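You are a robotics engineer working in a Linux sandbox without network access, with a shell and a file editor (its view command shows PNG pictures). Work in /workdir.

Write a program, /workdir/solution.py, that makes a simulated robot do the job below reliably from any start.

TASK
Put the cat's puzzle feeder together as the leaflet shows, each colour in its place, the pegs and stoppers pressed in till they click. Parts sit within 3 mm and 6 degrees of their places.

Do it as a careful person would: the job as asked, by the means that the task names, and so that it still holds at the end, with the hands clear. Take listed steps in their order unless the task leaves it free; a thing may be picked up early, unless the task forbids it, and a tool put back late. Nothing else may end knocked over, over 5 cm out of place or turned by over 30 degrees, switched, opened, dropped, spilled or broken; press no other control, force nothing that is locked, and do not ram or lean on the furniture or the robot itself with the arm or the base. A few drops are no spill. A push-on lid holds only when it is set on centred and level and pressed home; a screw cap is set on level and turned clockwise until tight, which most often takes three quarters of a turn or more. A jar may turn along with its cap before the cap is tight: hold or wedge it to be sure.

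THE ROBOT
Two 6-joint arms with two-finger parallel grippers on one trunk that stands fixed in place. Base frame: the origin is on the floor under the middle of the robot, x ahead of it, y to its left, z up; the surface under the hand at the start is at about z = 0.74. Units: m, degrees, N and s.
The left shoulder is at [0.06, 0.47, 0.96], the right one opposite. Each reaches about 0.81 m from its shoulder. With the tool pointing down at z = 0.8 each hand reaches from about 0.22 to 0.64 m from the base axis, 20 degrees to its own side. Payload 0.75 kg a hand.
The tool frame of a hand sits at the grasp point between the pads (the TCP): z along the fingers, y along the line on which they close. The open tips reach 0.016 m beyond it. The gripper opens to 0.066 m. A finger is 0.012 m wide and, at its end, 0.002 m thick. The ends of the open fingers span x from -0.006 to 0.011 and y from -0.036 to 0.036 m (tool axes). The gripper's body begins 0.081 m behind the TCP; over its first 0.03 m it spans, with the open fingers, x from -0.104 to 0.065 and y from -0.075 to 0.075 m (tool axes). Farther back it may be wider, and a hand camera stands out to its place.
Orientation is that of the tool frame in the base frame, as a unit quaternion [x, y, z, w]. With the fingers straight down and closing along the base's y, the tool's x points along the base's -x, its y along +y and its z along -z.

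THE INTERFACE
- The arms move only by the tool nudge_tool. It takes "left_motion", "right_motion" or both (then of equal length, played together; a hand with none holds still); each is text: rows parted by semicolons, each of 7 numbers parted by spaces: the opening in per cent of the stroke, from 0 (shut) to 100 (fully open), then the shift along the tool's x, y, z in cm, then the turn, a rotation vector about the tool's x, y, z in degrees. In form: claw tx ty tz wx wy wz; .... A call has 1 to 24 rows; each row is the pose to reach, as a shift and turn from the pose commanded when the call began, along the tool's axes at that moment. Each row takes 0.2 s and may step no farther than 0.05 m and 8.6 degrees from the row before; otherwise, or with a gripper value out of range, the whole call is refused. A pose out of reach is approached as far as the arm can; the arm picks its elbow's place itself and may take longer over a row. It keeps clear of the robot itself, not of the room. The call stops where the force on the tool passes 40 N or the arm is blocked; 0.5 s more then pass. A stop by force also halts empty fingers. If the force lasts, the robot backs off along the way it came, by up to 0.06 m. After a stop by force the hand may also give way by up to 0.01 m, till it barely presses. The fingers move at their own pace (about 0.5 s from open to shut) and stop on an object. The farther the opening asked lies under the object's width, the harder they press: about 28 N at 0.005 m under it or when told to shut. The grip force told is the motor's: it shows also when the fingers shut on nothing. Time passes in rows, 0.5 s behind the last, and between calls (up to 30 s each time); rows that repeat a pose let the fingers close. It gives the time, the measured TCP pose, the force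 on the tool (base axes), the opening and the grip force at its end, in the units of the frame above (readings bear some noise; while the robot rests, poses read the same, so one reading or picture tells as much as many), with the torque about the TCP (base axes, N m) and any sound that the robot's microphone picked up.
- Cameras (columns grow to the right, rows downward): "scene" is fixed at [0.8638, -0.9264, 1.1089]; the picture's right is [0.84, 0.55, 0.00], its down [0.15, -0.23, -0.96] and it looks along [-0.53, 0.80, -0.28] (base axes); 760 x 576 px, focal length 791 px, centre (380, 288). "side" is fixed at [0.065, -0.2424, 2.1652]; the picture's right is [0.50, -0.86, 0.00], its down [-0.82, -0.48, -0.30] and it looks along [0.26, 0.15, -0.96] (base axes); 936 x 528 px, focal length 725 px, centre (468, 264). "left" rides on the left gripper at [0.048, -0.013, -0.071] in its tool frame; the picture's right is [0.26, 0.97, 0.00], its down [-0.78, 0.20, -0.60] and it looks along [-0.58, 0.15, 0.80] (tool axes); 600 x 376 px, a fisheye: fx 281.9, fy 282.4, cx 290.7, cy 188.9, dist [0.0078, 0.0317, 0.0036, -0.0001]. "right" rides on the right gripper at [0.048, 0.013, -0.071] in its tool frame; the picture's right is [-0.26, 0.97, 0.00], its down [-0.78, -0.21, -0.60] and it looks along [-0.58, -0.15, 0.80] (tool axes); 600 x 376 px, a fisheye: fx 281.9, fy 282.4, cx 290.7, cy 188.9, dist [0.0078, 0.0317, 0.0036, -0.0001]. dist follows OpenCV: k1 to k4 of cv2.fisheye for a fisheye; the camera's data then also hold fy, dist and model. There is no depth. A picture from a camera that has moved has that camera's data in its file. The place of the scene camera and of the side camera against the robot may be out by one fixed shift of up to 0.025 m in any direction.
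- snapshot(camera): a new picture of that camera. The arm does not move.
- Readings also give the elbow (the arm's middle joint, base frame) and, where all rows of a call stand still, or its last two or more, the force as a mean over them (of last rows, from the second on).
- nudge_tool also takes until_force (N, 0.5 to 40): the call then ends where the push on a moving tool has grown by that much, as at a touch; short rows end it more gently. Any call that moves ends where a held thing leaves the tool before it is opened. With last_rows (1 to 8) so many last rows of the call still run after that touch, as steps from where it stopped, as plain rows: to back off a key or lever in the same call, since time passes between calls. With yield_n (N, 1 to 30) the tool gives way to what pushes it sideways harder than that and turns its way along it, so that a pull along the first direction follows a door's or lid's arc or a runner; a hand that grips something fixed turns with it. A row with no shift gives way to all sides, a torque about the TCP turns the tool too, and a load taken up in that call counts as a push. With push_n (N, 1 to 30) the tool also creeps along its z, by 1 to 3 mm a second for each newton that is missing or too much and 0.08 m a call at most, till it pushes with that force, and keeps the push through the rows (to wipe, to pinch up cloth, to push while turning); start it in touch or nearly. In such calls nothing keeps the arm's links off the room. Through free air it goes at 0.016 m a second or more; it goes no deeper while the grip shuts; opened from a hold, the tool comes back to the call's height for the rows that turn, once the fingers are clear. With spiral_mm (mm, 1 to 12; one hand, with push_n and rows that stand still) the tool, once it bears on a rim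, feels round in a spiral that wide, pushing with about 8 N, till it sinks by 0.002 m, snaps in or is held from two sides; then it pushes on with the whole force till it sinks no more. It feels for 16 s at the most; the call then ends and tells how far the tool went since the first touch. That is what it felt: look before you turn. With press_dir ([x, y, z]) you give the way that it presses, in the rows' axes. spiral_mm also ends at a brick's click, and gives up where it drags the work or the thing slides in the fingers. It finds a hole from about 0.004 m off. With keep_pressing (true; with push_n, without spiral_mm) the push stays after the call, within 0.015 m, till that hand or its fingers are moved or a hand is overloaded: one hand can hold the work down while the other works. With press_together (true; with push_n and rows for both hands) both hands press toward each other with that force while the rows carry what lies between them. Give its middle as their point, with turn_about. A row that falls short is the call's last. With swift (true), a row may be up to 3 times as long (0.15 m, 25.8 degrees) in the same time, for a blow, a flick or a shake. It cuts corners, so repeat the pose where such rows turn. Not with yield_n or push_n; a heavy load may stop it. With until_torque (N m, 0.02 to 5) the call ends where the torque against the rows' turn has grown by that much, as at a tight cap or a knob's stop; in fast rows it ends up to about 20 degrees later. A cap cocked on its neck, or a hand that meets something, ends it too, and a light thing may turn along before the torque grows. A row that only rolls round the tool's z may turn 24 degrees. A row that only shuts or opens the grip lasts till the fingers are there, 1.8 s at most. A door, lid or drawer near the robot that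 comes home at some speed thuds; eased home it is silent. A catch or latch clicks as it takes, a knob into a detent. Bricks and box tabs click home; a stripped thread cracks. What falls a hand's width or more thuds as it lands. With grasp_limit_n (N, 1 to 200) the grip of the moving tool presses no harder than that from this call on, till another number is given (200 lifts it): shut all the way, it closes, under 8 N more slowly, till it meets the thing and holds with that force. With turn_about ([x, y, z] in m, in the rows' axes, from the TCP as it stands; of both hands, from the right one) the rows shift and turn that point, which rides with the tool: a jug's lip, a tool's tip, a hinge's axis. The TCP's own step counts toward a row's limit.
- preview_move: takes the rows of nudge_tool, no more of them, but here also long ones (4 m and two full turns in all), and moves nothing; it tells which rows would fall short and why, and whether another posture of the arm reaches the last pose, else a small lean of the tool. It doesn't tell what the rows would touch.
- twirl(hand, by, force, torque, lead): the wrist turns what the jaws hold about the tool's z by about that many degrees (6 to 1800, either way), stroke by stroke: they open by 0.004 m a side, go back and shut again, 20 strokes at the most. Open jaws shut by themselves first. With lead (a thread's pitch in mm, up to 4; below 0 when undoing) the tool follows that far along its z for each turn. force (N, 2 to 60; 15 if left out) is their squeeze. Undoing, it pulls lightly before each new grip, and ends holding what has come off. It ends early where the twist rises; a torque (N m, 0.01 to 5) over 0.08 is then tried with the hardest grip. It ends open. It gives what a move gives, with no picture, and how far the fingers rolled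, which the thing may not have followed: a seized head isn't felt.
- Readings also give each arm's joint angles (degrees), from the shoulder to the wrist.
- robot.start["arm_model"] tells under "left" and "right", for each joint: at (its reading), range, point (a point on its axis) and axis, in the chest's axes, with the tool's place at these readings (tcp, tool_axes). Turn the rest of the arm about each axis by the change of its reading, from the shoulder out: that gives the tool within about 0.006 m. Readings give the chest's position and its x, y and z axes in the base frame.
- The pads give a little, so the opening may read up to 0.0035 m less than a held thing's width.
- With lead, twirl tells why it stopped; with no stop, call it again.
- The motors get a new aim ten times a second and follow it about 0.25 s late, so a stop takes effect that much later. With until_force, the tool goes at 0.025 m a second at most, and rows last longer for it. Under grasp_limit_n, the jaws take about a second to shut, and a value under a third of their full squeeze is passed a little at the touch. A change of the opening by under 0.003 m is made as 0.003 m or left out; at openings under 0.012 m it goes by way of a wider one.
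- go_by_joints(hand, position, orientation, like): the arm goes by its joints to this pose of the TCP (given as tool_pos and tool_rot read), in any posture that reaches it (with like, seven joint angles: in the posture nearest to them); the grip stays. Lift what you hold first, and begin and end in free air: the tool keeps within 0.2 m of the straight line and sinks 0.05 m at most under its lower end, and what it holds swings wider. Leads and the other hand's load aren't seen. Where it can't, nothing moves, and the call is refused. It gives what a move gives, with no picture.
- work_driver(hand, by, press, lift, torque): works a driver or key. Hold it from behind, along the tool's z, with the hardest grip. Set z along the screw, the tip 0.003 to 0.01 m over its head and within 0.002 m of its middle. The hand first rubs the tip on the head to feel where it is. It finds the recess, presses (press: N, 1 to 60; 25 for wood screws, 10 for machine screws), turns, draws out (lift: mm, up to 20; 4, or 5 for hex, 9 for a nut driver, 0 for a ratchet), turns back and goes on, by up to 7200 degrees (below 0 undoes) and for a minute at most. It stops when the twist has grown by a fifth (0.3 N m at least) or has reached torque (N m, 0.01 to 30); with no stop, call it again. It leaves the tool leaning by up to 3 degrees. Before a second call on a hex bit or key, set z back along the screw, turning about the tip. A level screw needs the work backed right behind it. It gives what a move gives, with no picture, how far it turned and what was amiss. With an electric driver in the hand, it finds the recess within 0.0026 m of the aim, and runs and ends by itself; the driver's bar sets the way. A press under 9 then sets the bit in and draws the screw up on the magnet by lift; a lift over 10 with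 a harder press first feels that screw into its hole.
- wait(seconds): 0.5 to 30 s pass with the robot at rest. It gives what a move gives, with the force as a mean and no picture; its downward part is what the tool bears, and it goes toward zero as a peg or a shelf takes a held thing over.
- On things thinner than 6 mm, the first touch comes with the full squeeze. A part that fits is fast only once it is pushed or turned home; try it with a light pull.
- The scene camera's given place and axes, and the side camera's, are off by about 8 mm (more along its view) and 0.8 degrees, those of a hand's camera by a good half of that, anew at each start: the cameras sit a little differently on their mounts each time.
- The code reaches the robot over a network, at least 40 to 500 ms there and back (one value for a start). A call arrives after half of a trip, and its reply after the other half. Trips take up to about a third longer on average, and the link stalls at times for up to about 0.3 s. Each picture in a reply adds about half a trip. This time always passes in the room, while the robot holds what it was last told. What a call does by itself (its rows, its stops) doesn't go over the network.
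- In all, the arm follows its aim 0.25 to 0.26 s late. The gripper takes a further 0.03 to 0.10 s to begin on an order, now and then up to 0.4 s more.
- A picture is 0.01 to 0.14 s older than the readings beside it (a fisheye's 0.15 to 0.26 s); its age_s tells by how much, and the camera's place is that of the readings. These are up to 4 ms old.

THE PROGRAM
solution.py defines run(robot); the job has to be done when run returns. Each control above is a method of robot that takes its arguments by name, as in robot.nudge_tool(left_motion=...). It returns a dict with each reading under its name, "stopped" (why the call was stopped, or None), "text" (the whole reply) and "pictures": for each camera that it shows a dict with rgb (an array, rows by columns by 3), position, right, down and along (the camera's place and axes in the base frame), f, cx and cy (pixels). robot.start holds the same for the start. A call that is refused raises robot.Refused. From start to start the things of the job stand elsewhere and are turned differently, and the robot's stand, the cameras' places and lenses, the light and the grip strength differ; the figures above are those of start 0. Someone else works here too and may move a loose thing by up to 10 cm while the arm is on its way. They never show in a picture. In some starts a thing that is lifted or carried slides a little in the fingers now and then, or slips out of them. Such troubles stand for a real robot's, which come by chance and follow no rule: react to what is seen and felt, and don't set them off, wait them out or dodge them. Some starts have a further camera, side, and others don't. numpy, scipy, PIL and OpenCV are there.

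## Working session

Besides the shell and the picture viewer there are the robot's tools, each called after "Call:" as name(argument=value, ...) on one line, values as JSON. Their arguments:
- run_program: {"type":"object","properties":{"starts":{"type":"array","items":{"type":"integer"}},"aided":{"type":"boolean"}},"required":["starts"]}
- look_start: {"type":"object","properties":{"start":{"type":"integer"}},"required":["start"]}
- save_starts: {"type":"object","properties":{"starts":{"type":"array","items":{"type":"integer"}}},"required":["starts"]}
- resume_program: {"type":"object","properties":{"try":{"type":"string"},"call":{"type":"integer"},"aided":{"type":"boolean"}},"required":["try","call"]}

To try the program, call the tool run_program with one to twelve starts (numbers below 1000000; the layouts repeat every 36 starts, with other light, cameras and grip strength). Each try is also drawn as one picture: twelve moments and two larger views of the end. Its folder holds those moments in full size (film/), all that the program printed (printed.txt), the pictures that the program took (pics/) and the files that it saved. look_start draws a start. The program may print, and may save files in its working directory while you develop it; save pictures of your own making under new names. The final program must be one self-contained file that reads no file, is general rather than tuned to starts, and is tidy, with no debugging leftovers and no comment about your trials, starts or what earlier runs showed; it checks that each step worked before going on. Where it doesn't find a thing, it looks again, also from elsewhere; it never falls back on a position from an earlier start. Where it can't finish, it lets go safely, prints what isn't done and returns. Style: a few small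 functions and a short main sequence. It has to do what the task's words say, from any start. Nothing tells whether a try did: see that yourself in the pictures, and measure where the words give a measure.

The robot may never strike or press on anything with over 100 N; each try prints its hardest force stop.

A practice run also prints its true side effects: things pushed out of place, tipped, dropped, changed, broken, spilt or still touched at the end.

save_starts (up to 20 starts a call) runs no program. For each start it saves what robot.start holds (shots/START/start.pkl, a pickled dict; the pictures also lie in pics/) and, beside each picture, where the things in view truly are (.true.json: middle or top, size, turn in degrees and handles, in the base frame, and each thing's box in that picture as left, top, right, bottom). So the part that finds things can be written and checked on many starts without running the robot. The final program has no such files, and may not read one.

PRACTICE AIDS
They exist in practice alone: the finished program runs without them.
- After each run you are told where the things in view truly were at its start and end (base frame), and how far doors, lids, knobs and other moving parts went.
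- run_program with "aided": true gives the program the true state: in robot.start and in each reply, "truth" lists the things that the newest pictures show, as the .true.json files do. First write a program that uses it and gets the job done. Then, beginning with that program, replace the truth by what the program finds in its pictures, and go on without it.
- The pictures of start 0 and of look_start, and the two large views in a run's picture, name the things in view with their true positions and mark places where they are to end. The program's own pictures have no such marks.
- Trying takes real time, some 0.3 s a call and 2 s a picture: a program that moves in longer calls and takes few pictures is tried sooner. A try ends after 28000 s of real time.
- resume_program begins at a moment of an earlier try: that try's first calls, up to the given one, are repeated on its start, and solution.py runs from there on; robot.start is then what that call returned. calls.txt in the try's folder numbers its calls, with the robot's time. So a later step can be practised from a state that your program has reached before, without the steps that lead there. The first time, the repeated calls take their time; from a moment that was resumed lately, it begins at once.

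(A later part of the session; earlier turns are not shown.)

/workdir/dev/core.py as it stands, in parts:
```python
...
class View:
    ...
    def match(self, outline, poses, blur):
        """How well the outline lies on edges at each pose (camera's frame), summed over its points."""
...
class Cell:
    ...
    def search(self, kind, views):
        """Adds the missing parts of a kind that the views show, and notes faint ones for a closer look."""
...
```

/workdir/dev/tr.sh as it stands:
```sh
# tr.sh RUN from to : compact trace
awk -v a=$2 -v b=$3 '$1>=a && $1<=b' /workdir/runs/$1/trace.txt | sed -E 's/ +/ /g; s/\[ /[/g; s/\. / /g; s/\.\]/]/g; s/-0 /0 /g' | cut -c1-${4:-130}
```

```bash
cd /workdir/dev; cat > ins.py <<'E'
"Lists the heights of each insertion."
import re,sys,glob
for f in sorted(sum((glob.glob(f'/workdir/runs/{a}/trace.txt') for a in sys.argv[2:]),[])):
    kind=None; line=None
    for l in open(f):
        if l[5:10]=='plan ': kind=re.match(r'plan (.*?) \[',l[5:]).group(1); w=re.findall(r' w(\d+).*? c([\d.]+)',l)[-1]
        m=re.search(r'place (GOAL|rack).*lean (-?\d+)',l)
        if m: line=f'{f.split("start")[1][:-10]}@{l[:4].strip()} {kind[:4]} {m.group(1)[0]} w{w[0]} c{w[1]} l{m.group(2)}:'; prev=9
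        elif line and ' at [' in l:
            x,y,z=map(float,re.search(r'at \[(.*?)\]',l).group(1).split())
            if z<prev-.0 and z<0.3 or prev<.3 and z<.3: line+=' %.1f'%z+('(%.0f)'%(x*x+y*y)**.5 if x*x+y*y>6 else '')
            elif prev<.3: line+=' /'
            prev=z
        elif line and 'seek' in l: line+=' S'
        elif line and 'snap' in l: line+=' !'
        elif line and ('let_go' in l or 'TROUBLE' in l):
            if re.match(sys.argv[1],kind): print(line+(' T' if 'TROUBLE' in l else ''))
            line=None
E
python ins.py 'post|fence|well' '014*' | grep -v " r w" | cut -c1-150
```

```text
180@41 post G w22 c0.0 l-10: -6.9 -13.1 -13.0
180@61 post G w22 c0.4 l39: -0.1 / -2.2 / -6.5 -6.7(3) -6.7(3) -6.8(3) -6.6(3)
180@120 post G w22 c0.0 l60: -7.8 -11.8 -11.6 -11.8 -11.8
180@490 fenc G w6 c0.0 l-1: -5.6 -11.3 -11.4 -11.4 -11.6
180@510 fenc G w6 c0.0 l-5: -5.5 -12.6 -12.6
180@528 fenc G w6 c0.0 l-5: -0.0 / -2.8 / -4.2 -4.3 -4.3 -4.3 -4.3
180@557 well G w44 c0.0 l9: -5.8 -13.8 -13.9
180@589 well G w44 c0.0 l-30: -6.8 -15.0 -15.2
180@620 well G w44 c0.0 l-31: -4.6 -4.8 -4.8 -6.5 -7.7
180@657 well G w44 c0.0 l-30: -2.2 / -5.4 -15.0 -15.2
180@695 well G w44 c0.0 l41: -0.4 / -2.8 / -7.3 -15.0 -15.1
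181@45 post G w22 c0.0 l-10: -5.5 -10.8 -11.0 -11.1 -10.7
181@66 post G w22 c0.4 l-30: -3.1 -3.4(5) -3.4(5) -3.5(5) -3.3(5)
183@67 post G w22 c0.0 l-20: 0.2 / 0.0 / -1.0 S -13.9(3) -13.3(3) -13.2(3)
183@97 post G w22 c0.0 l-1: -4.3 -14.2 -13.9
185@99 post G w22 c0.0 l40: 0.2 / 0.0(3) -1.7 / -0.4 -1.9 S -14.9(3) -13.0(3) -12.9(3)
185@352 post G w22 c0.0 l-40: -0.6 / -2.5 / -2.7 S -15.3 -15.8 -15.8(3)
188@41 post G w22 c0.0 l-45: -6.5 -13.3 -13.3
188@59 post G w22 c0.0 l-19: -5.9 -14.8 -14.8
188@444 fenc G w6 c0.0 l-10: -0.3 / -1.4 S -1.7(5) / -7.3 -12.1 -12.0
188@478 fenc G w6 c0.0 l-5: -3.5 -3.6 -3.8 -3.9 -3.9
188@504 fenc G w6 c0.0 l-0: -0.0 / -5.1 -5.6(3) -5.6(3) -5.6(3) -5.4(3)
188@529 fenc G w6 c0.0 l-5: -6.0 -12.9 -13.0
188@571 well G w44 c0.0 l-41: -0.6 / -5.7 -6.0 -6.2 -6.2 -5.8
188@614 well G w44 c0.0 l28: -3.3 -3.6(3) -3.5(5) -3.5(5) -3.4(5)
188@644 well G w44 c0.0 l20: -2.9 / -6.0 -8.5(3) -9.5(4) -10.8(5) -11.9(5)
188@679 well G w44 c0.0 l-30: -1.6 / -6.0 -6.4 -6.6 -6.6 -6.3
188@727 well G w44 c0.0 l31: -3.3 -3.4(4) -3.5(5) -3.5(5) -3.5(6)
188@759 well G w44 c0.0 l-2: -6.0 -11.6 -11.9 -12.0 -11.7
188@792 well G w44 c0.0 l45: -0.2 / -3.6 -3.9(4) -3.8(4) -3.9(4) -3.9(4)
188@834 well G w44 c0.0 l45: -2.4 / -7.5 -14.1 -14.2
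196@109 post G w22 c0.0 l-43: -0.2(3) / -2.0 S -2.4(5) / -3.0 S -3.5(4) -3.7(5) -3.8(5) -4.0(5) -3.5(5)
196@169 post G w22 c0.0 l50: -6.4 -10.6 -10.7 -10.8 -10.4
196@328 post G w14 c0.1 l-29: -4.6 -4.6(3) -4.8(5) -4.9(5) -4.6(5)
196@358 post G w14 c0.1 l30: -7.4 -7.4(4) -7.6(4) -7.6(4) -7.3(4)
196@384 post G w22 c0.0 l56: -6.0 -14.1 -14.0
196@1078 fenc G w6 c0.0 l0: -5.8 -9.3(2) -9.6(3) -9.5(3) -9.4
196@1098 fenc G w6 c0.0 l-5: -7.0 -16.3 -16.8
196@1120 fenc G w6 c0.0 l-5: -4.1 -10.4 -12.4 -12.4 -12.4
196@1144 fenc G w6 c0.0 l-5: -7.9 -12.4 -12.4
204@56 post G w22 c0.0 l-44: -6.8 -9.6 -9.8 -9.6 -9.3
204@76 post G w22 c0.0 l-19: -0.9(3) / -5.3 -6.0 -6.1(3) -6.4(3) -6.2(3)
```

```bash
cd /workdir/dev; sh tr.sh 014_start196 469 625 120 | grep -v -E "let_go|recover|  at |^ ?[0-9]+ at "; sh tr.sh 014_start196 680 900 120 | grep -v -E "let_go|recover|^ ?[0-9]+ at |closed"; python ins.py 'tall|short|stop' '014*' | cut -c1-150 | grep -E "S|T$|\(" 
```

```text
 469 DONE stopper 28
 469 ===== stopper [-135 60 93]
 469 plan stopper [-23.1 -141.9 13.5] up [0 -0.1 -1 ] right w13 o29 lean 3 c0.5 > left w21 o37 lean 55 c0.0 doubt 0.0 (F
 473 recheck 0.66 [2.6 24.8]
 473 TROUBLE the stopper lies otherwise
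 473 plan stopper [-21.1 -143.4 14.2] up [0.1 -0.5 -0.9] left w13 o29 lean -32 c0.5 doubt 0.4 (False,)
 476 recheck 0.70 [3.5 16.7]
 476 TROUBLE the stopper lies otherwise
 476 plan stopper [-21 -142.4 10.9] up [0 -0.2 -1 ] right w13 o29 lean 11 c0.5 > left w21 o37 lean 55 c0.0 doubt 0.8 (Fa
 479 recheck 0.70 [2.8 8.1]
 484 TROUBLE the fingers missed the stopper
 488 survey 2 fe74 fe74 fe71 re86 ye86 bl71 ta88 ta83 ta80 sh87 sh82 we83 we77 we75 sh61 st60 missing [] hints 0
 488 plan stopper [-24.8 -147.8 5.7] up [1 0 -0] right w21 o37 lean 3 c0.0 doubt 1.2 (False,)
 491 recheck 0.61 [1.9 3.3]
 494 closed w21.1 miss [0.9 -1.1 1.4 0.2 0.2 0 ]
 496 grip 23/73 w21.1 [-1.3 0.1 -0.5 0.1 1.3 -0.6] slid 0.37 reg 170/175
 496 place spot [-70 -141 6.8] cost 0.5 rest 4.0 lean 1 q [63 51 65 -2 65 61]
 499 grip 48/72 w21.1 [0 0 0 0 0 -0.2] slid 0.04 reg 155/181
 505 recheck 0.55 [1.4 0 ]
 505 plan stopper [-69 -139.1 6.8] up [1 0 -0] left w21 o37 lean 30 c0.0 doubt 1.2 (False,)
 508 look [107 116] [108 120] base moved [-0.8 1 0 ]
 508 recheck 0.77 [2.6 4.8]
 513 TROUBLE the fingers missed the stopper
 517 look [169 182] [180 184] base moved [0.4 0.7 0 ]
 519 survey 2 fe74 fe74 fe71 re86 ye86 bl71 ta88 ta83 ta80 sh87 sh82 we83 we77 we75 sh61 missing ['stopper'] hints 2
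 544 survey 14 fe74 fe74 fe71 re86 ye86 bl71 ta88 ta83 ta80 sh87 sh82 we83 we77 we75 sh61 st61 missing [] hints 0
 544 plan stopper [26.8 -137.4 14.5] up [0.1 0 -1 ] right w14 o30 lean 7 c0.0 > left w21 o37 lean -60 c0.0 doubt 1.6 (Fa
 546 recheck 0.54 [1.2 6.7]
 549 closed w12.4 miss [-2.3 -3.5 -6.4 0.7 -0.5 0 ]
 551 grip 10/63 w12.4 [0.1 0 0.1 0 -0.1 0 ] slid 0.04 reg 208/258
 552 TEXT stopped in row 5 (right hand): the held thing left the tool; the commanded pose is now the measured one
 553 TROUBLE stopped in row 5 (right hand): the held thing left the tool; the commanded pose is now the measured one
 557 survey 2 fe74 fe74 fe71 re86 ye86 bl71 ta88 ta83 ta80 sh87 sh82 we83 we77 we75 sh61 st75 missing [] hints 0
 557 plan stopper [1.5 -137.2 10.5] up [0 1 0] left w14 o30 lean -15 c0.0 doubt 2.0 (False,)
 560 recheck 0.79 [0.5 1.7]
 563 closed w12.9 miss [0 -1.6 0.1 0.3 -0.2 0 ]
 565 grip 15/56 w12.9 [-2.4 0 -0.7 -0.2 0.5 0.3] slid 0.15 reg 178/183
 565 place GOAL [-134.7 60 93 ] cost 2.2 rest 0.0 lean 76 q [58 47 89 -102 57 139]
 567 look [0 0] [1 0] base moved [0 0 0]
 567 grip 32/52 w12.9 [-0.3 0.1 -0.2 -0.1 0.1 0.1] slid 0.05 reg 0/1
 569 grip 33/50 w12.9 [0 0 0 0 0 -0] slid 0.02 reg 17/17
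 573 grip 30/52 w12.9 [0.1 0 0 0 0 0 ] slid -0.05 reg 30/32
 577 grip 36/51 w12.9 [-0.1 0 0 0 0 0 ] slid -0.04 reg 23/23
 579 seek
 580 TEXT the left tool went since the first touch: [-0.002, -0.0037, -0.0002]
 583 grip 33/51 w12.9 [0 0 0 0 0 -0] slid 0.06 reg 21/21
 585 seek
 586 TEXT the left tool went since the first touch: [-0.0028, -0.001, -0.0003]
 589 grip 37/52 w12.8 [0 0 0 0 0 0] slid -0.00 reg 19/19
 591 seek
 592 TEXT the left tool went since the first touch: [-0.0032, -0.0015, -0.0004]
 593 TROUBLE the stopper won't go in
 595 grip 34/51 w12.8 [0 0 0 0 0 0.1] slid -0.05 reg 8/8
 595 place spot [-510.7 -39.3 -1.3] cost 0.2 rest 3.8 lean -14 q [-4 31 109 14 51 36]
 597 grip 40/51 w12.8 [0 -0.1 0 0 0 -0.1] slid -0.05 reg 10/10
 603 recheck 0.76 [3 0.2]
 603 plan stopper [-507.9 -37.9 -1.3] up [0 1 -0] left w14 o30 lean -30 c0.0 doubt 2.0 (False,)
 605 recheck 0.67 [0.1 0.1]
 608 closed w12.8 miss [-0.4 0.2 0.9 0 -0.2 0.1]
 610 grip 22/64 w12.8 [-2.5 0 -1 -0.1 3.5 0 ] slid 0.41 reg 15/15
 610 place GOAL [-134.6 60.1 93 ] cost 2.0 rest 0.0 lean 64 q [56 42 88 -87 47 125]
 612 grip 41/59 w12.8 [0 0 0 0 -0.1 0 ] slid 0.07 reg 28/29
 614 grip 46/59 w12.8 [0 0 0 0 0 0] slid 0.01 reg 53/54
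 621 TEXT heard: snap
 624 DONE stopper 155
 624 ===== tall peg [45 70 22]
 624 plan tall peg [209 -37.9 9.4] up [1 0 0] right w18 o26 lean -29 c0.0 doubt 0.0 (False,)
 690 look [24 125] [33 150] base moved [1 0 -0.1]
 690 recheck 0.20 [4.6 6.1]
 695 recheck 0.54 [6.2 2.8]
 695 push_home
 705 plan tall peg [132.9 75.6 42.4] up [0 0 1] right w18 o34 lean 7 c0.0 doubt 0.0 (False,)
 707 recheck 0.23 [18.2 92.6]
 711 recheck 0.36 [27.3 92.6]
 711 TROUBLE the tall peg isn't where it was
 715 survey 4 fe74 fe74 fe71 re86 ye86 bl71 ta83 sh87 sh82 we83 we77 we75 sh61 ta89 missing [] hints 0
 715 plan tall peg [132.7 34.5 31.7] up [1 0 0] right w18 o34 lean 39 c0.0 doubt 0.4 (False,)
 717 recheck 0.80 [0.9 1 ]
 722 grip 29/80 w16.5 [1.3 0 0.7 0.1 0.3 0.2] slid 0.34 reg 235/290
 722 place GOAL [133.7 69.5 22 ] cost 0.5 rest 0.0 lean -50 q [14 44 87 62 57 60]
 724 grip 46/80 w16.5 [0.6 0 0.3 0 2 -0.1] slid 0.13 reg 331/339
 726 grip 61/81 w16.5 [0.1 0 0 0.1 0.1 0.1] slid -0.02 reg 329/346
 730 grip 57/80 w16.5 [0.1 0 0 -0.1 -0.2 -0.1] slid -0.05 reg 346/358
 736 TEXT heard: snap
 739 DONE tall peg 76
 739 ===== tall peg [89 24 22]
 739 plan tall peg [241.6 -152.3 9.3] up [1 0 0] right w18 o34 lean -2 c0.2 doubt 0.0 (False,)
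 742 recheck 0.88 [1.3 0.8]
 747 grip 64/107 w16.5 [-0.9 -0.1 0.5 -0.1 -0.6 0.3] slid 0.13 reg 165/170
 747 place spot [480.5 -110 -3 ] cost 0.5 rest 3.7 lean -1 q [-15 18 134 -3 29 -106]
 749 grip 82/105 w16.5 [-0.2 -0.1 0.3 -0.1 -2 0.1] slid 0.15 reg 36/39
 755 recheck 0.78 [0.9 0.1]
 755 plan tall peg [499.3 -109.5 -3 ] up [1 0 -0] right w18 o34 lean -40 c0.0 doubt 0.0 (False,)
 758 look [0 0] [0 0] base moved [0 0 0]
 758 recheck 0.76 [0.8 0.1]
 763 grip 59/111 w16.5 [0.5 0 0.6 0.2 1.1 -0.4] slid 0.10 reg 21/21
 763 place GOAL [89.6 23.1 22 ] cost 0.6 rest 0.0 lean 52 q [55 45 83 -61 65 117]
 766 grip 70/110 w16.5 [0.8 0 0.6 -0.2 -1.2 0.2] slid 0.12 reg 216/250
 768 grip 106/110 w16.5 [0 0 0.2 -0.1 -0.2 0.2] slid -0.01 reg 230/339
 772 look [142 101] [200 186] base moved [-0.2 0.9 -0.3]
 772 grip 92/111 w16.5 [0.1 0 -0.1 0.1 0.3 -0.1] slid 0.02 reg 243/386
 783 recheck 0.12 [14.7 90 ]
 787 recheck 0.27 [22.1 85.6]
 787 TROUBLE the tall peg isn't where it was
 791 survey 4 fe74 fe74 fe71 re86 ye86 bl71 sh87 sh82 we83 we77 we75 sh61 ta84 missing [] hints 0
 791 plan tall peg [85.2 -14.2 31.5] up [1 -0.1 0 ] right w18 o34 lean 61 c0.0 doubt 0.4 (False,)
 793 look [82 289] [138 314] base moved [-2.4 1 0 ]
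 793 recheck 0.74 [3.4 0.7]
 798 grip 40/60 w16.5 [1.3 -0.1 0.1 -0.2 0.6 0 ] slid 0.12 reg 271/371
 798 place GOAL [87.5 24.6 22 ] cost 0.2 rest 0.0 lean -30 q [49 41 81 -36 58 -85]
 801 look [94 188] [106 189] base moved [0.1 -1 0.1]
 801 grip 49/62 w16.5 [0.1 -0.1 -0.1 -0.1 0.1 0 ] slid 0.02 reg 282/295
 803 grip 47/62 w16.5 [0 0 0 0 0 -0] slid 0.01 reg 207/268
 807 grip 47/62 w16.5 [0 0 0 0 -0.1 0 ] slid 0.04 reg 256/265
 814 TEXT heard: snap
 817 DONE tall peg 78
 817 ===== short peg [89 70 22]
 817 plan short peg [407.2 24.9 9.9] up [1 0 0] right w18 o34 lean -29 c0.0 doubt 0.0 (False,)
 820 recheck 0.85 [1.9 0.8]
 825 grip 31/88 w16.3 [1.3 0.1 1 -0.2 0 0.5] slid 0.42 reg 127/149
 825 place GOAL [87.8 69.8 22 ] cost 1.0 rest 0.0 lean 60 q [17 50 83 75 60 -128]
 828 look [40 56] [53 71] base moved [1.4 3.5 -0.2]
 828 grip 69/86 w16.3 [-0.1 0.1 0.2 0 -0.1 0.1] slid 0.02 reg 96/124
 830 look [35 90] [41 111] base moved [-5.7 -2.6 -0.3]
 830 grip 9/89 w16.3 [0.3 -0.2 -0.1 0 0.1 -0.1] slid 0.00 reg 125/152
 834 look [47 104] [73 131] base moved [15.8 0.3 -0.4]
 834 grip 1/88 w16.3 [-0.1 0 -0.1 0 0 0 ] slid -0.00 reg 151/204
 838 grip 0/88 w16.3 [0 0 0 0 0 -0] slid 0.00 reg 133/186
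 849 look [10 68] [53 177] base moved [10.4 -1.7 1 ]
 849 recheck 0.00 [0 0]
 852 look [289 232] [299 237] base moved [-20.5 -0.2 0.2]
 854 recheck 0.03 [3 1.3]
 854 TROUBLE the short peg isn't where it was
 858 survey 4 fe74 fe74 fe71 re86 ye86 bl71 sh87 we83 we77 we75 sh61 sh69 missing [] hints 0
 858 plan short peg [418.7 -24.1 9.9] up [1 0 0] right w18 o34 lean -28 c0.0 doubt 0.4 (False,)
 860 recheck 0.86 [1.4 0.5]
 865 grip 63/84 w16.7 [-0.3 0 -0.1 0 -0.1 0 ] slid 0.01 reg 121/124
 865 place GOAL [89.5 69.5 22 ] cost 1.0 rest 0.0 lean 60 q [17 50 83 75 60 -128]
 867 look [41 47] [57 72] base moved [0.1 3.1 -0.3]
 867 grip 45/85 w16.5 [0.7 0.1 0.9 0 -1.3 0.3] slid 0.12 reg 88/129
 869 look [32 98] [39 118] base moved [-4.8 -1.8 -0.3]
 869 grip 15/84 w16.5 [-0.1 0 -0.1 0 0 0 ] slid -0.01 reg 130/157
 873 look [57 103] [66 153] base moved [15.5 -0.4 0.1]
 873 grip 11/85 w16.5 [0.1 0 0.1 0 0 0 ] slid -0.00 reg 160/219
 877 look [33 100] [47 126] base moved [6.5 -0.5 0.2]
 877 grip 9/85 w16.5 [0 0 0 0 0 0] slid -0.00 reg 133/173
 879 seek
 880 TEXT the right tool went since the first touch: [-0.0031, -0.0034, -0.0078] | stopped in row 2 (right hand): it san
 890 look [44 163] [45 196] base moved [0.4 -0.7 0.4]
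 890 recheck 0.00 [0.4 0 ]
 893 look [293 221] [305 229] base moved [-17.5 0.1 0 ]
 895 recheck 0.19 [13 60.5]
 895 TROUBLE the short peg isn't where it was
 899 survey 4 fe74 fe74 fe71 re86 ye86 bl71 we83 we77 we75 sh61 sh69 sh66 missing [] hints 0
 899 plan short peg [88.4 70.9 33 ] up [0 0 1] right w18 o34 lean 40 c0.0 doubt 0.8 (False,)
180@227 tall G w18 c0.0 l60: -2.3 / -4.5 -5.6(3) -9.7(3) -10.3(3) ! -14.5 -14.8
180@359 shor G w18 c0.0 l54: -2.6 / -2.6 S -2.6(8) / -2.1 S -4.6(3) -5.3(4) -5.7(4) -6.0(4) -6.2(4) -6.5(4) -8.2(3)
183@246 stop G w14 c0.0 l-56: S S S T
183@294 stop G w14 c0.0 l75: S S S T
183@341 stop G w14 c0.0 l59: S S S T
183@389 stop G w14 c0.0 l-54: S ! S S T
188@147 tall G w18 c0.0 l50: 0.2 / -2.4 / -5.4 -5.4 -5.5(3) -5.7 -5.7(3) ! -17.4 -17.6
188@267 shor G w18 c0.0 l57: -2.3 / -3.5 -4.9(3) -9.1 -10.0 ! -14.6 -15.0
188@303 shor G w18 c0.0 l61: -0.6 / -1.5 / -4.0 -5.1 -6.9(3) -7.0(3) -9.2 -9.2 -9.4
188@398 shor G w18 c0.0 l55: -0.1 / -2.7 / -4.5 -5.5(3) -9.6 -9.6 -9.6 -9.8 -9.9
196@565 stop G w14 c0.0 l76: S S S T
196@632 tall G w18 c0.0 l60: 0.0 / 0.1 -0.6(3) / -6.0 -7.3 -11.6 -12.2 -12.9 -13.3 -13.5(2)
196@670 tall G w18 c0.0 l75: -3.6 -3.4(6) -3.4(6) -3.3(5) -3.3(5) -3.3(5) -3.4(6)
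196@763 tall G w18 c0.0 l52: -3.1 -2.9(4) -2.9(5) -2.9(5) -2.8(5) -2.8(5) -3.0(5)
196@825 shor G w18 c0.0 l60: -1.8 / 0.2(3) -4.5 -5.2(4) -5.2(4) -5.2(4) -5.1(4) -5.2(5) -5.2(5)
196@865 shor G w18 c0.0 l60: -1.6(3) / -2.7 S -10.7(4) -10.8 -11.0 -10.9 -11.2 -11.5 -11.6
196@960 shor G w18 c0.0 l53: -4.3 -4.6(3) -9.1 -12.0 ! -16.3 -16.5
196@1002 shor G w18 c0.0 l45: -1.1 / 0.1 / 0.2 S -7.0(3) -6.7(3) -8.8(3) -9.7(3) ! -13.3(3) -13.0(3)
```

```bash
cd /workdir; ls; wc -l src/*.py
```

```text
dev
mont.py
pics
runs
shots
solution.py
src
start0
  175 src/p1_geometry.py
  103 src/p2_models.py
  183 src/p3_vision.py
  207 src/p4_arm.py
  154 src/p5_plan.py
  255 src/p6_cell.py
  139 src/p7_route.py
  363 src/p8_work.py
 1579 total
```

```bash
cd /workdir; cat src/p1_geometry.py src/p2_models.py
```

```text
"""Puts the cat's puzzle feeder together.

The hand cameras match outlines of the base, the mat and the parts against each picture. That gives
the places of the parts and keeps a calibration of both arms up to date. A planner picks grasps that
clear the scene, with a put-down or a hand-over where one grasp can't do. Poses are 4 x 4 matrices in
the mat's frame (z = 0 on its top) unless a name says otherwise.
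"""
import re
from contextlib import suppress
from dataclasses import dataclass, field, replace
from itertools import product

import cv2
import numpy as np
from scipy.spatial import ConvexHull
from scipy.spatial.transform import Rotation

cv2.setNumThreads(1)
RNG = np.random.default_rng(0)
DEG = np.pi / 180
X, Y, Z = np.eye(3)


class Trouble(Exception):
    """A step did not work out."""


# ---------------------------------------------------------------- geometry

def pose(turn=np.eye(3), place=(0, 0, 0)):
    turn, place = np.asarray(turn), np.asarray(place)
    out = np.zeros(np.broadcast_shapes(turn.shape[:-2], place.shape[:-1]) + (4, 4))
    out[..., :3, :3], out[..., :3, 3], out[..., 3, 3] = turn, place, 1
    return out


def shift(place):
    return pose(place=place)


def spin(axis, angle):
    """The turn about the x, y or z axis (0, 1, 2)."""
    out, i, j = shift(np.zeros(np.shape(angle) + (3,))), (axis + 1) % 3, (axis + 2) % 3
    out[..., i, i] = out[..., j, j] = np.cos(angle)
    out[..., j, i], out[..., i, j] = np.sin(angle), -np.sin(angle)
    return out


def flat_pose(x, y, yaw, z=0.0):
    return shift(np.stack(np.broadcast_arrays(x, y, z), -1)) @ spin(2, yaw)


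def planar(T):
    return T[0, 3], T[1, 3], np.arctan2(T[1, 0], T[0, 0])


def inv(T):
    back = np.swapaxes(T[..., :3, :3], -1, -2)
    return pose(back, -(back @ T[..., :3, 3:])[..., 0])


def twist(x):
    x = np.array(x, float)
    return pose(Rotation.from_rotvec(x[..., 3:]).as_matrix(), x[..., :3])


def untwist(T):
    return np.concatenate([T[..., :3, 3], Rotation.from_matrix(T[..., :3, :3]).as_rotvec()], -1)


def carry(T, points):
    return points @ np.swapaxes(T[..., :3, :3], -1, -2) + T[..., None, :3, 3]


def norm(v):
    return np.linalg.norm(v, axis=-1)


def unit(v):
    return v / np.maximum(norm(v), 1e-12)[..., None]


def grid(*axes):
    return np.stack(np.meshgrid(*axes, indexing="ij"), -1).reshape(-1, len(axes))


def ring(x, y, z, radius, n=32):
    angle = np.arange(n) * 2 * np.pi / n
    return np.c_[x + radius * np.cos(angle), y + radius * np.sin(angle), np.full(n, z)]


def rect(x, y, z, width, depth):
    return np.array([[x + i * width / 2, y + j * depth / 2, z] for i, j in ((-1, -1), (1, -1), (1, 1), (-1, 1))])


def block(x, y, width, depth, low, high):
    return np.vstack([rect(x, y, low, width, depth), rect(x, y, high, width, depth)])


def lathe(*profile):
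    return np.vstack([ring(0, 0, z, radius * 1.003) for radius, z in profile])


def faces(points):
    return np.unique(ConvexHull(points).equations.round(6), axis=0)


def outside(planes, points):
    """How far each point lies outside each convex body: (bodies, points)."""
    return (planes[..., :3] @ points.T + planes[..., 3:]).max(-2)


def hidden(eye, points, planes, grow=0.0):
    """Which points lie behind any of the convex bodies, seen from the eye."""
    near = planes[..., :3] @ eye[:, None] + planes[..., 3:] - grow
    far = planes[..., :3] @ points.T + planes[..., 3:] - grow
    cross = near / (near - far + 1e-12)
    enter, leave = np.where(near >= far, cross, 0).max(-2), np.where(near < far, cross, 1).min(-2)
    return (np.maximum(enter, 0) < np.minimum(leave, 1)).any(0)


def creases(points):
    """The edges of a convex body: both ends and the normals of both faces."""
    hull = ConvexHull(points)
    normal = hull.equations[:, :3]
    return [(points[corner[k - 1]], points[corner[k - 2]], normal[i], normal[j])
            for i, corner in enumerate(hull.simplices) for k, j in enumerate(hull.neighbors[i])
            if i < j and normal[i] @ normal[j] < 0.99999]


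class Shape:
    """A body made of convex pieces, with sampled edges. Marks are loops drawn on faces that look up."""
    SIDES = np.vstack([ring(0, 0, 0, 1, 12), Z, -Z])

    def __init__(self, *pieces, marks=(), edged=True, step=0.0015):
        self.corners = np.vstack(pieces)
        self.middle = (self.corners.min(0) + self.corners.max(0)) / 2
        self.radius = norm(self.corners - self.middle).max()
        self.hulls = np.array([np.c_[self.SIDES, -(piece @ self.SIDES.T).max(0)] for piece in pieces])
        self.pieces = [faces(piece)[None] for piece in pieces if edged]
        edges = [edge for piece in pieces if edged for edge in creases(piece)]
        edges += [(a, b, Z, Z) for loop in marks for a, b in zip(loop, np.roll(loop, -1, 0))]
        a, b, left, right = map(np.array, zip(*edges))
        count = np.ceil(norm(b - a) / step).astype(int)
        i = np.repeat(np.arange(len(a)), count)
        along = (np.concatenate([np.arange(n) for n in count]) + 0.5) / count[i]
        points = a[i] + along[:, None] * (b - a)[i]
        mark = (left == right).all(1)[i]
        keep = np.ones(len(i), bool)
        for piece, sign in product(self.pieces, (1, -1)):
            keep &= mark | (outside(piece, points + sign * 1e-4 * unit(left - right)[i])[0] > -1e-6)
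        i = i[keep]
        self.points, self.along, self.left, self.right = points[keep], unit(b - a)[i], left[i], right[i]
        self.length = (norm(b - a) / count)[i]
        self.mark, picks = mark[keep], [0]
        for _ in range(39):
            picks.append(norm(self.points[:, None] - self.points[picks]).min(1).argmax())
        self.samples = self.points[picks]
        self.sharp = self.mark | ((self.left * self.right).sum(1) < 0.6)

    def outline(self, eye, gap):
        """Edge points seen from the eye, about gap radians apart: places, directions and how plain they should be."""
        sight = eye - self.points
        left, right = (sight * self.left).sum(1) > 0, (sight * self.right).sum(1) > 0
        i = np.flatnonzero((left != right) | (left & self.sharp))
        run = np.cumsum(self.length[i] * norm(np.cross(sight[i], self.along[i])) / norm(sight[i]) ** 2)
        i = i[np.diff(run // gap, prepend=-1) > 0]
        for piece in self.pieces:
            i = i[~hidden(eye, self.points[i], piece, -2e-4)]
        return self.points[i], self.along[i], np.where((left != right) | self.mark, 1, 0.3)[i]

    def bounds(self, T):
        return self.hulls @ inv(T)


# ---------------------------------------------------------------- the kit

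TABLE, DECK, MAT_HEIGHT = -0.012, 0.022, 0.752
POST_HOLES = [(-0.135, 0.06), (-0.015, 0.06)]
TALL_HOLES = [(0.045, 0.07), (0.133, 0.07), (0.089, 0.024)]
SHORT_HOLES = [(0.089, 0.07), (0.045, 0.024), (0.133, 0.024)]
FENCE_SLOTS = [(0.056, -0.052), (0.094, -0.052), (0.132, -0.052)]
RECESSES = [(-0.125, -0.054), (-0.064, -0.054), (-0.003, -0.054)]
PEG_RACK = [(u, v) for u in (0.245, 0.3, 0.355) for v in (0.032, 0.088)]
STOPPER_RACK = [(-0.218, 0.022), (-0.218, 0.078)]
STANDS = [(0.3, 0.06, 0.17, 0.1, 0.014), (0.29, -0.085, 0.13, 0.084, 0.012), (-0.335, 0.025, 0.1, 0.036, 0.016),
          (-0.218, 0.05, 0.028, 0.096, 0.015)]

BASE = Shape(block(0, 0, 0.32, 0.2, 0, DECK), edged=False, marks=[
    rect(0, 0, DECK, 0.32, 0.2), *[rect(*at, DECK, 0.0144, 0.0223) for at in POST_HOLES],
    *[ring(*at, DECK, 0.0051, 16) for at in TALL_HOLES + SHORT_HOLES],
    *[rect(*at, DECK, 0.0067, 0.0707) for at in FENCE_SLOTS], *[ring(*at, DECK, 0.0227) for at in RECESSES]])
MAT = Shape(
    block(0, -0.0158, 0.84, 0.31, TABLE, 0), *[block(*stand[:4], 0, stand[4]) for stand in STANDS],
    *[block(u, v, 0.009, 0.009, 0, 0.008) for u in (-0.34, -0.28) for v in (0.087, 0.115)], edged=False, step=0.003,
    marks=[rect(0, -0.0158, 0, 0.8376, 0.3075), *[rect(u, v, h, w, d) for u, v, w, d, h in STANDS],
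           *[ring(*at, 0.014, 0.0055, 16) for at in PEG_RACK]])
LEAFLET = Shape(block(0, 0.1485, 0.42, 0.297, -0.15, 0), edged=False, step=0.006, marks=[rect(0, 0.1485, 0, 0.42, 0.297)])
LEAN = shift((TABLE + 0.005) * Z) @ spin(0, 60 * DEG)


def peg(height):
    head = [(0.009 * np.cos(a), height - 0.009 + 0.009 * np.sin(a)) for a in np.radians([0, 22, 45, 67, 85])]
    return Shape(lathe((0.009, 0), *head), lathe((0.0049, 0.001), (0.0049, -0.011), (0.003, -0.013)))


def fence():
    y = np.array([-0.035, -0.031, -0.0215, -0.0135, -0.004, 0.004, 0.0135, 0.0215, 0.031, 0.035])
    top = 0.0368 + 0.0036 * np.cos(y * 2 * np.pi / 0.035)
    return Shape(*[np.array([(x, y[k], z) for x in (-0.003, 0.003) for k in piece for z in (0, top[k])])
                   for piece in ((0, 1, 2), (2, 3), (3, 4, 5, 6), (6, 7), (7, 8, 9))])


POST = Shape(block(0, 0, 0.0138, 0.0218, 0, 0.0615), *[block(0, y, 0.0138, 0.0073, 0.0615, 0.085) for y in (-0.00725, 0.00725)])
DRUM = Shape(lathe((0.0162, -0.05), (0.019, -0.0472), (0.019, 0.0472), (0.0162, 0.05)), lathe((0.002, -0.069), (0.002, 0.069)))
STOPPER = Shape(block(0, 0, 0.0136, 0.0214, 0, 0.012), block(0, 0, 0.0128, 0.0063, -0.014, 0.001))
TALL, SHORT, FENCE = peg(0.052), peg(0.03), fence()
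WELL = Shape(lathe((0.022, 0), (0.022, 0.03)), marks=[ring(0, 0, 0.03, 0.0192)])
COVER = Shape(lathe((0.024, 0.007), (0.024, 0.0105)), lathe((0.0077, 0.01), (0.0077, 0.026), (0.005, 0.029)),
              lathe((0.018, 0), (0.018, 0.008)))


# ---------------------------------------------------------------- the arms

TIP = np.array([0.0035, 0, 0.0155])
STROKE = 0.066
LIMITS = np.radians([[-170, -98, 16, -168, 12, -168], [170, 66, 170, 168, 119, 168]])
MOUNTS = {1: pose(Rotation.from_quat([0.24892, 0.19166, -0.57908, -0.75231]).as_matrix(), [0.048, -0.013, -0.071]),
          -1: pose(Rotation.from_quat([0.19166, 0.24892, -0.75231, -0.57908]).as_matrix(), [0.048, 0.013, -0.071])}
UPPER_ARM, FOREARM, HAND = np.array([0.06, 0, 0.3]), 0.3, 0.1997
FINGER = [np.array([(-0.0013, 0, 0.0155), (0.0084, 0, 0.0155), (-0.0013, 0.0023, 0.0155), (0.0084, 0.0023, 0.0155),
                    (-0.027, 0.007, -0.056), (-0.027, 0.02, -0.056), (0.0195, 0.0055, -0.04), (0.0205, 0.0285, -0.044),
                    (0, 0.03, -0.06)]),
          np.vstack([ring(0.0205, -0.054, y, 0.0095, 12)[:, [0, 2, 1]] for y in (0.006, 0.029)]),
          block(-0.0025, 0.018, 0.049, 0.024, -0.085, -0.06)]
FINGER_FACETS = [np.linspace(corners, np.roll(corners, -1, 0), 12, axis=1).reshape(-1, 3)
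                 for piece in FINGER for corners in piece[ConvexHull(piece).simplices]]
FINGER_EDGES = [((-0.0013, 0, 0.0155), (0.0084, 0, 0.0155), 4), ((-0.0013, 0, 0.0155), (-0.025, 0.0065, -0.05), 30),
                ((0.0084, 0.0023, 0.0155), (0.0165, 0.02, -0.025), 22)]


class OpenFingers:
    """The edges of the open fingers that the hand's own camera sees."""

    @staticmethod
    def outline(*_):
        points = np.vstack([np.linspace(a, b, n + 2)[1:-1] for a, b, n in FINGER_EDGES]) + 0.03295 * Y
        along = np.vstack([np.tile(unit(np.subtract(b, a)), (n, 1)) for a, b, n in FINGER_EDGES])
        points, along = (np.vstack([a, a * [1, -1, 1]]) for a in (points, along))
        return points, along, np.ones(len(points))


def links(side, q):
    """The elbow's and the tool's pose in the robot's frame; side is 1 for the left arm, -1 for the right."""
    q = np.moveaxis(q, -1, 0)
    elbow = shift([0.06, 0.47 * side, 0.96]) @ spin(2, -side * q[0]) @ spin(1, q[1]) @ shift(UPPER_ARM) @ spin(1, q[2])
    wrist = elbow @ shift(FOREARM * Z) @ spin(2, -side * q[3]) @ spin(1, q[4]) @ spin(2, -side * q[5])
    return elbow, wrist @ shift(HAND * Z)


def solve_arm(side, tool):
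    """The joint angles for tool poses in the robot's frame; out of reach the elbow comes out straight."""
    wrist = tool[..., :3, 3] - HAND * tool[..., :3, 2] - [0.06, 0.47 * side, 0.96]
    upper, kink = norm(UPPER_ARM), np.arctan2(UPPER_ARM[0], UPPER_ARM[2])
    bend = np.arccos(np.clip((norm(wrist) ** 2 - upper ** 2 - FOREARM ** 2) / (2 * upper * FOREARM), -1, 1))
    waist = np.arctan2(wrist[..., 1], wrist[..., 0])
    shoulder = (np.arctan2(norm(wrist[..., :2]), wrist[..., 2]) - kink
                - np.arctan2(FOREARM * np.sin(bend), upper + FOREARM * np.cos(bend)))
    rest = spin(1, -shoulder - bend - kink) @ spin(2, -waist) @ tool
    return np.stack([-side * waist, shoulder, bend + kink, -side * np.arctan2(rest[..., 1, 2], rest[..., 0, 2]),
                     np.arccos(np.clip(rest[..., 2, 2], -1, 1)), -side * np.arctan2(rest[..., 2, 1], -rest[..., 2, 0])], -1)


def aim(place, heading, lean=0, roll=0):
    """A tool pose that points down and leans toward the heading (degrees), where its camera looks unless rolled."""
    return shift(place) @ spin(2, heading * DEG) @ spin(1, np.pi - lean * DEG) @ spin(2, roll * DEG)
```

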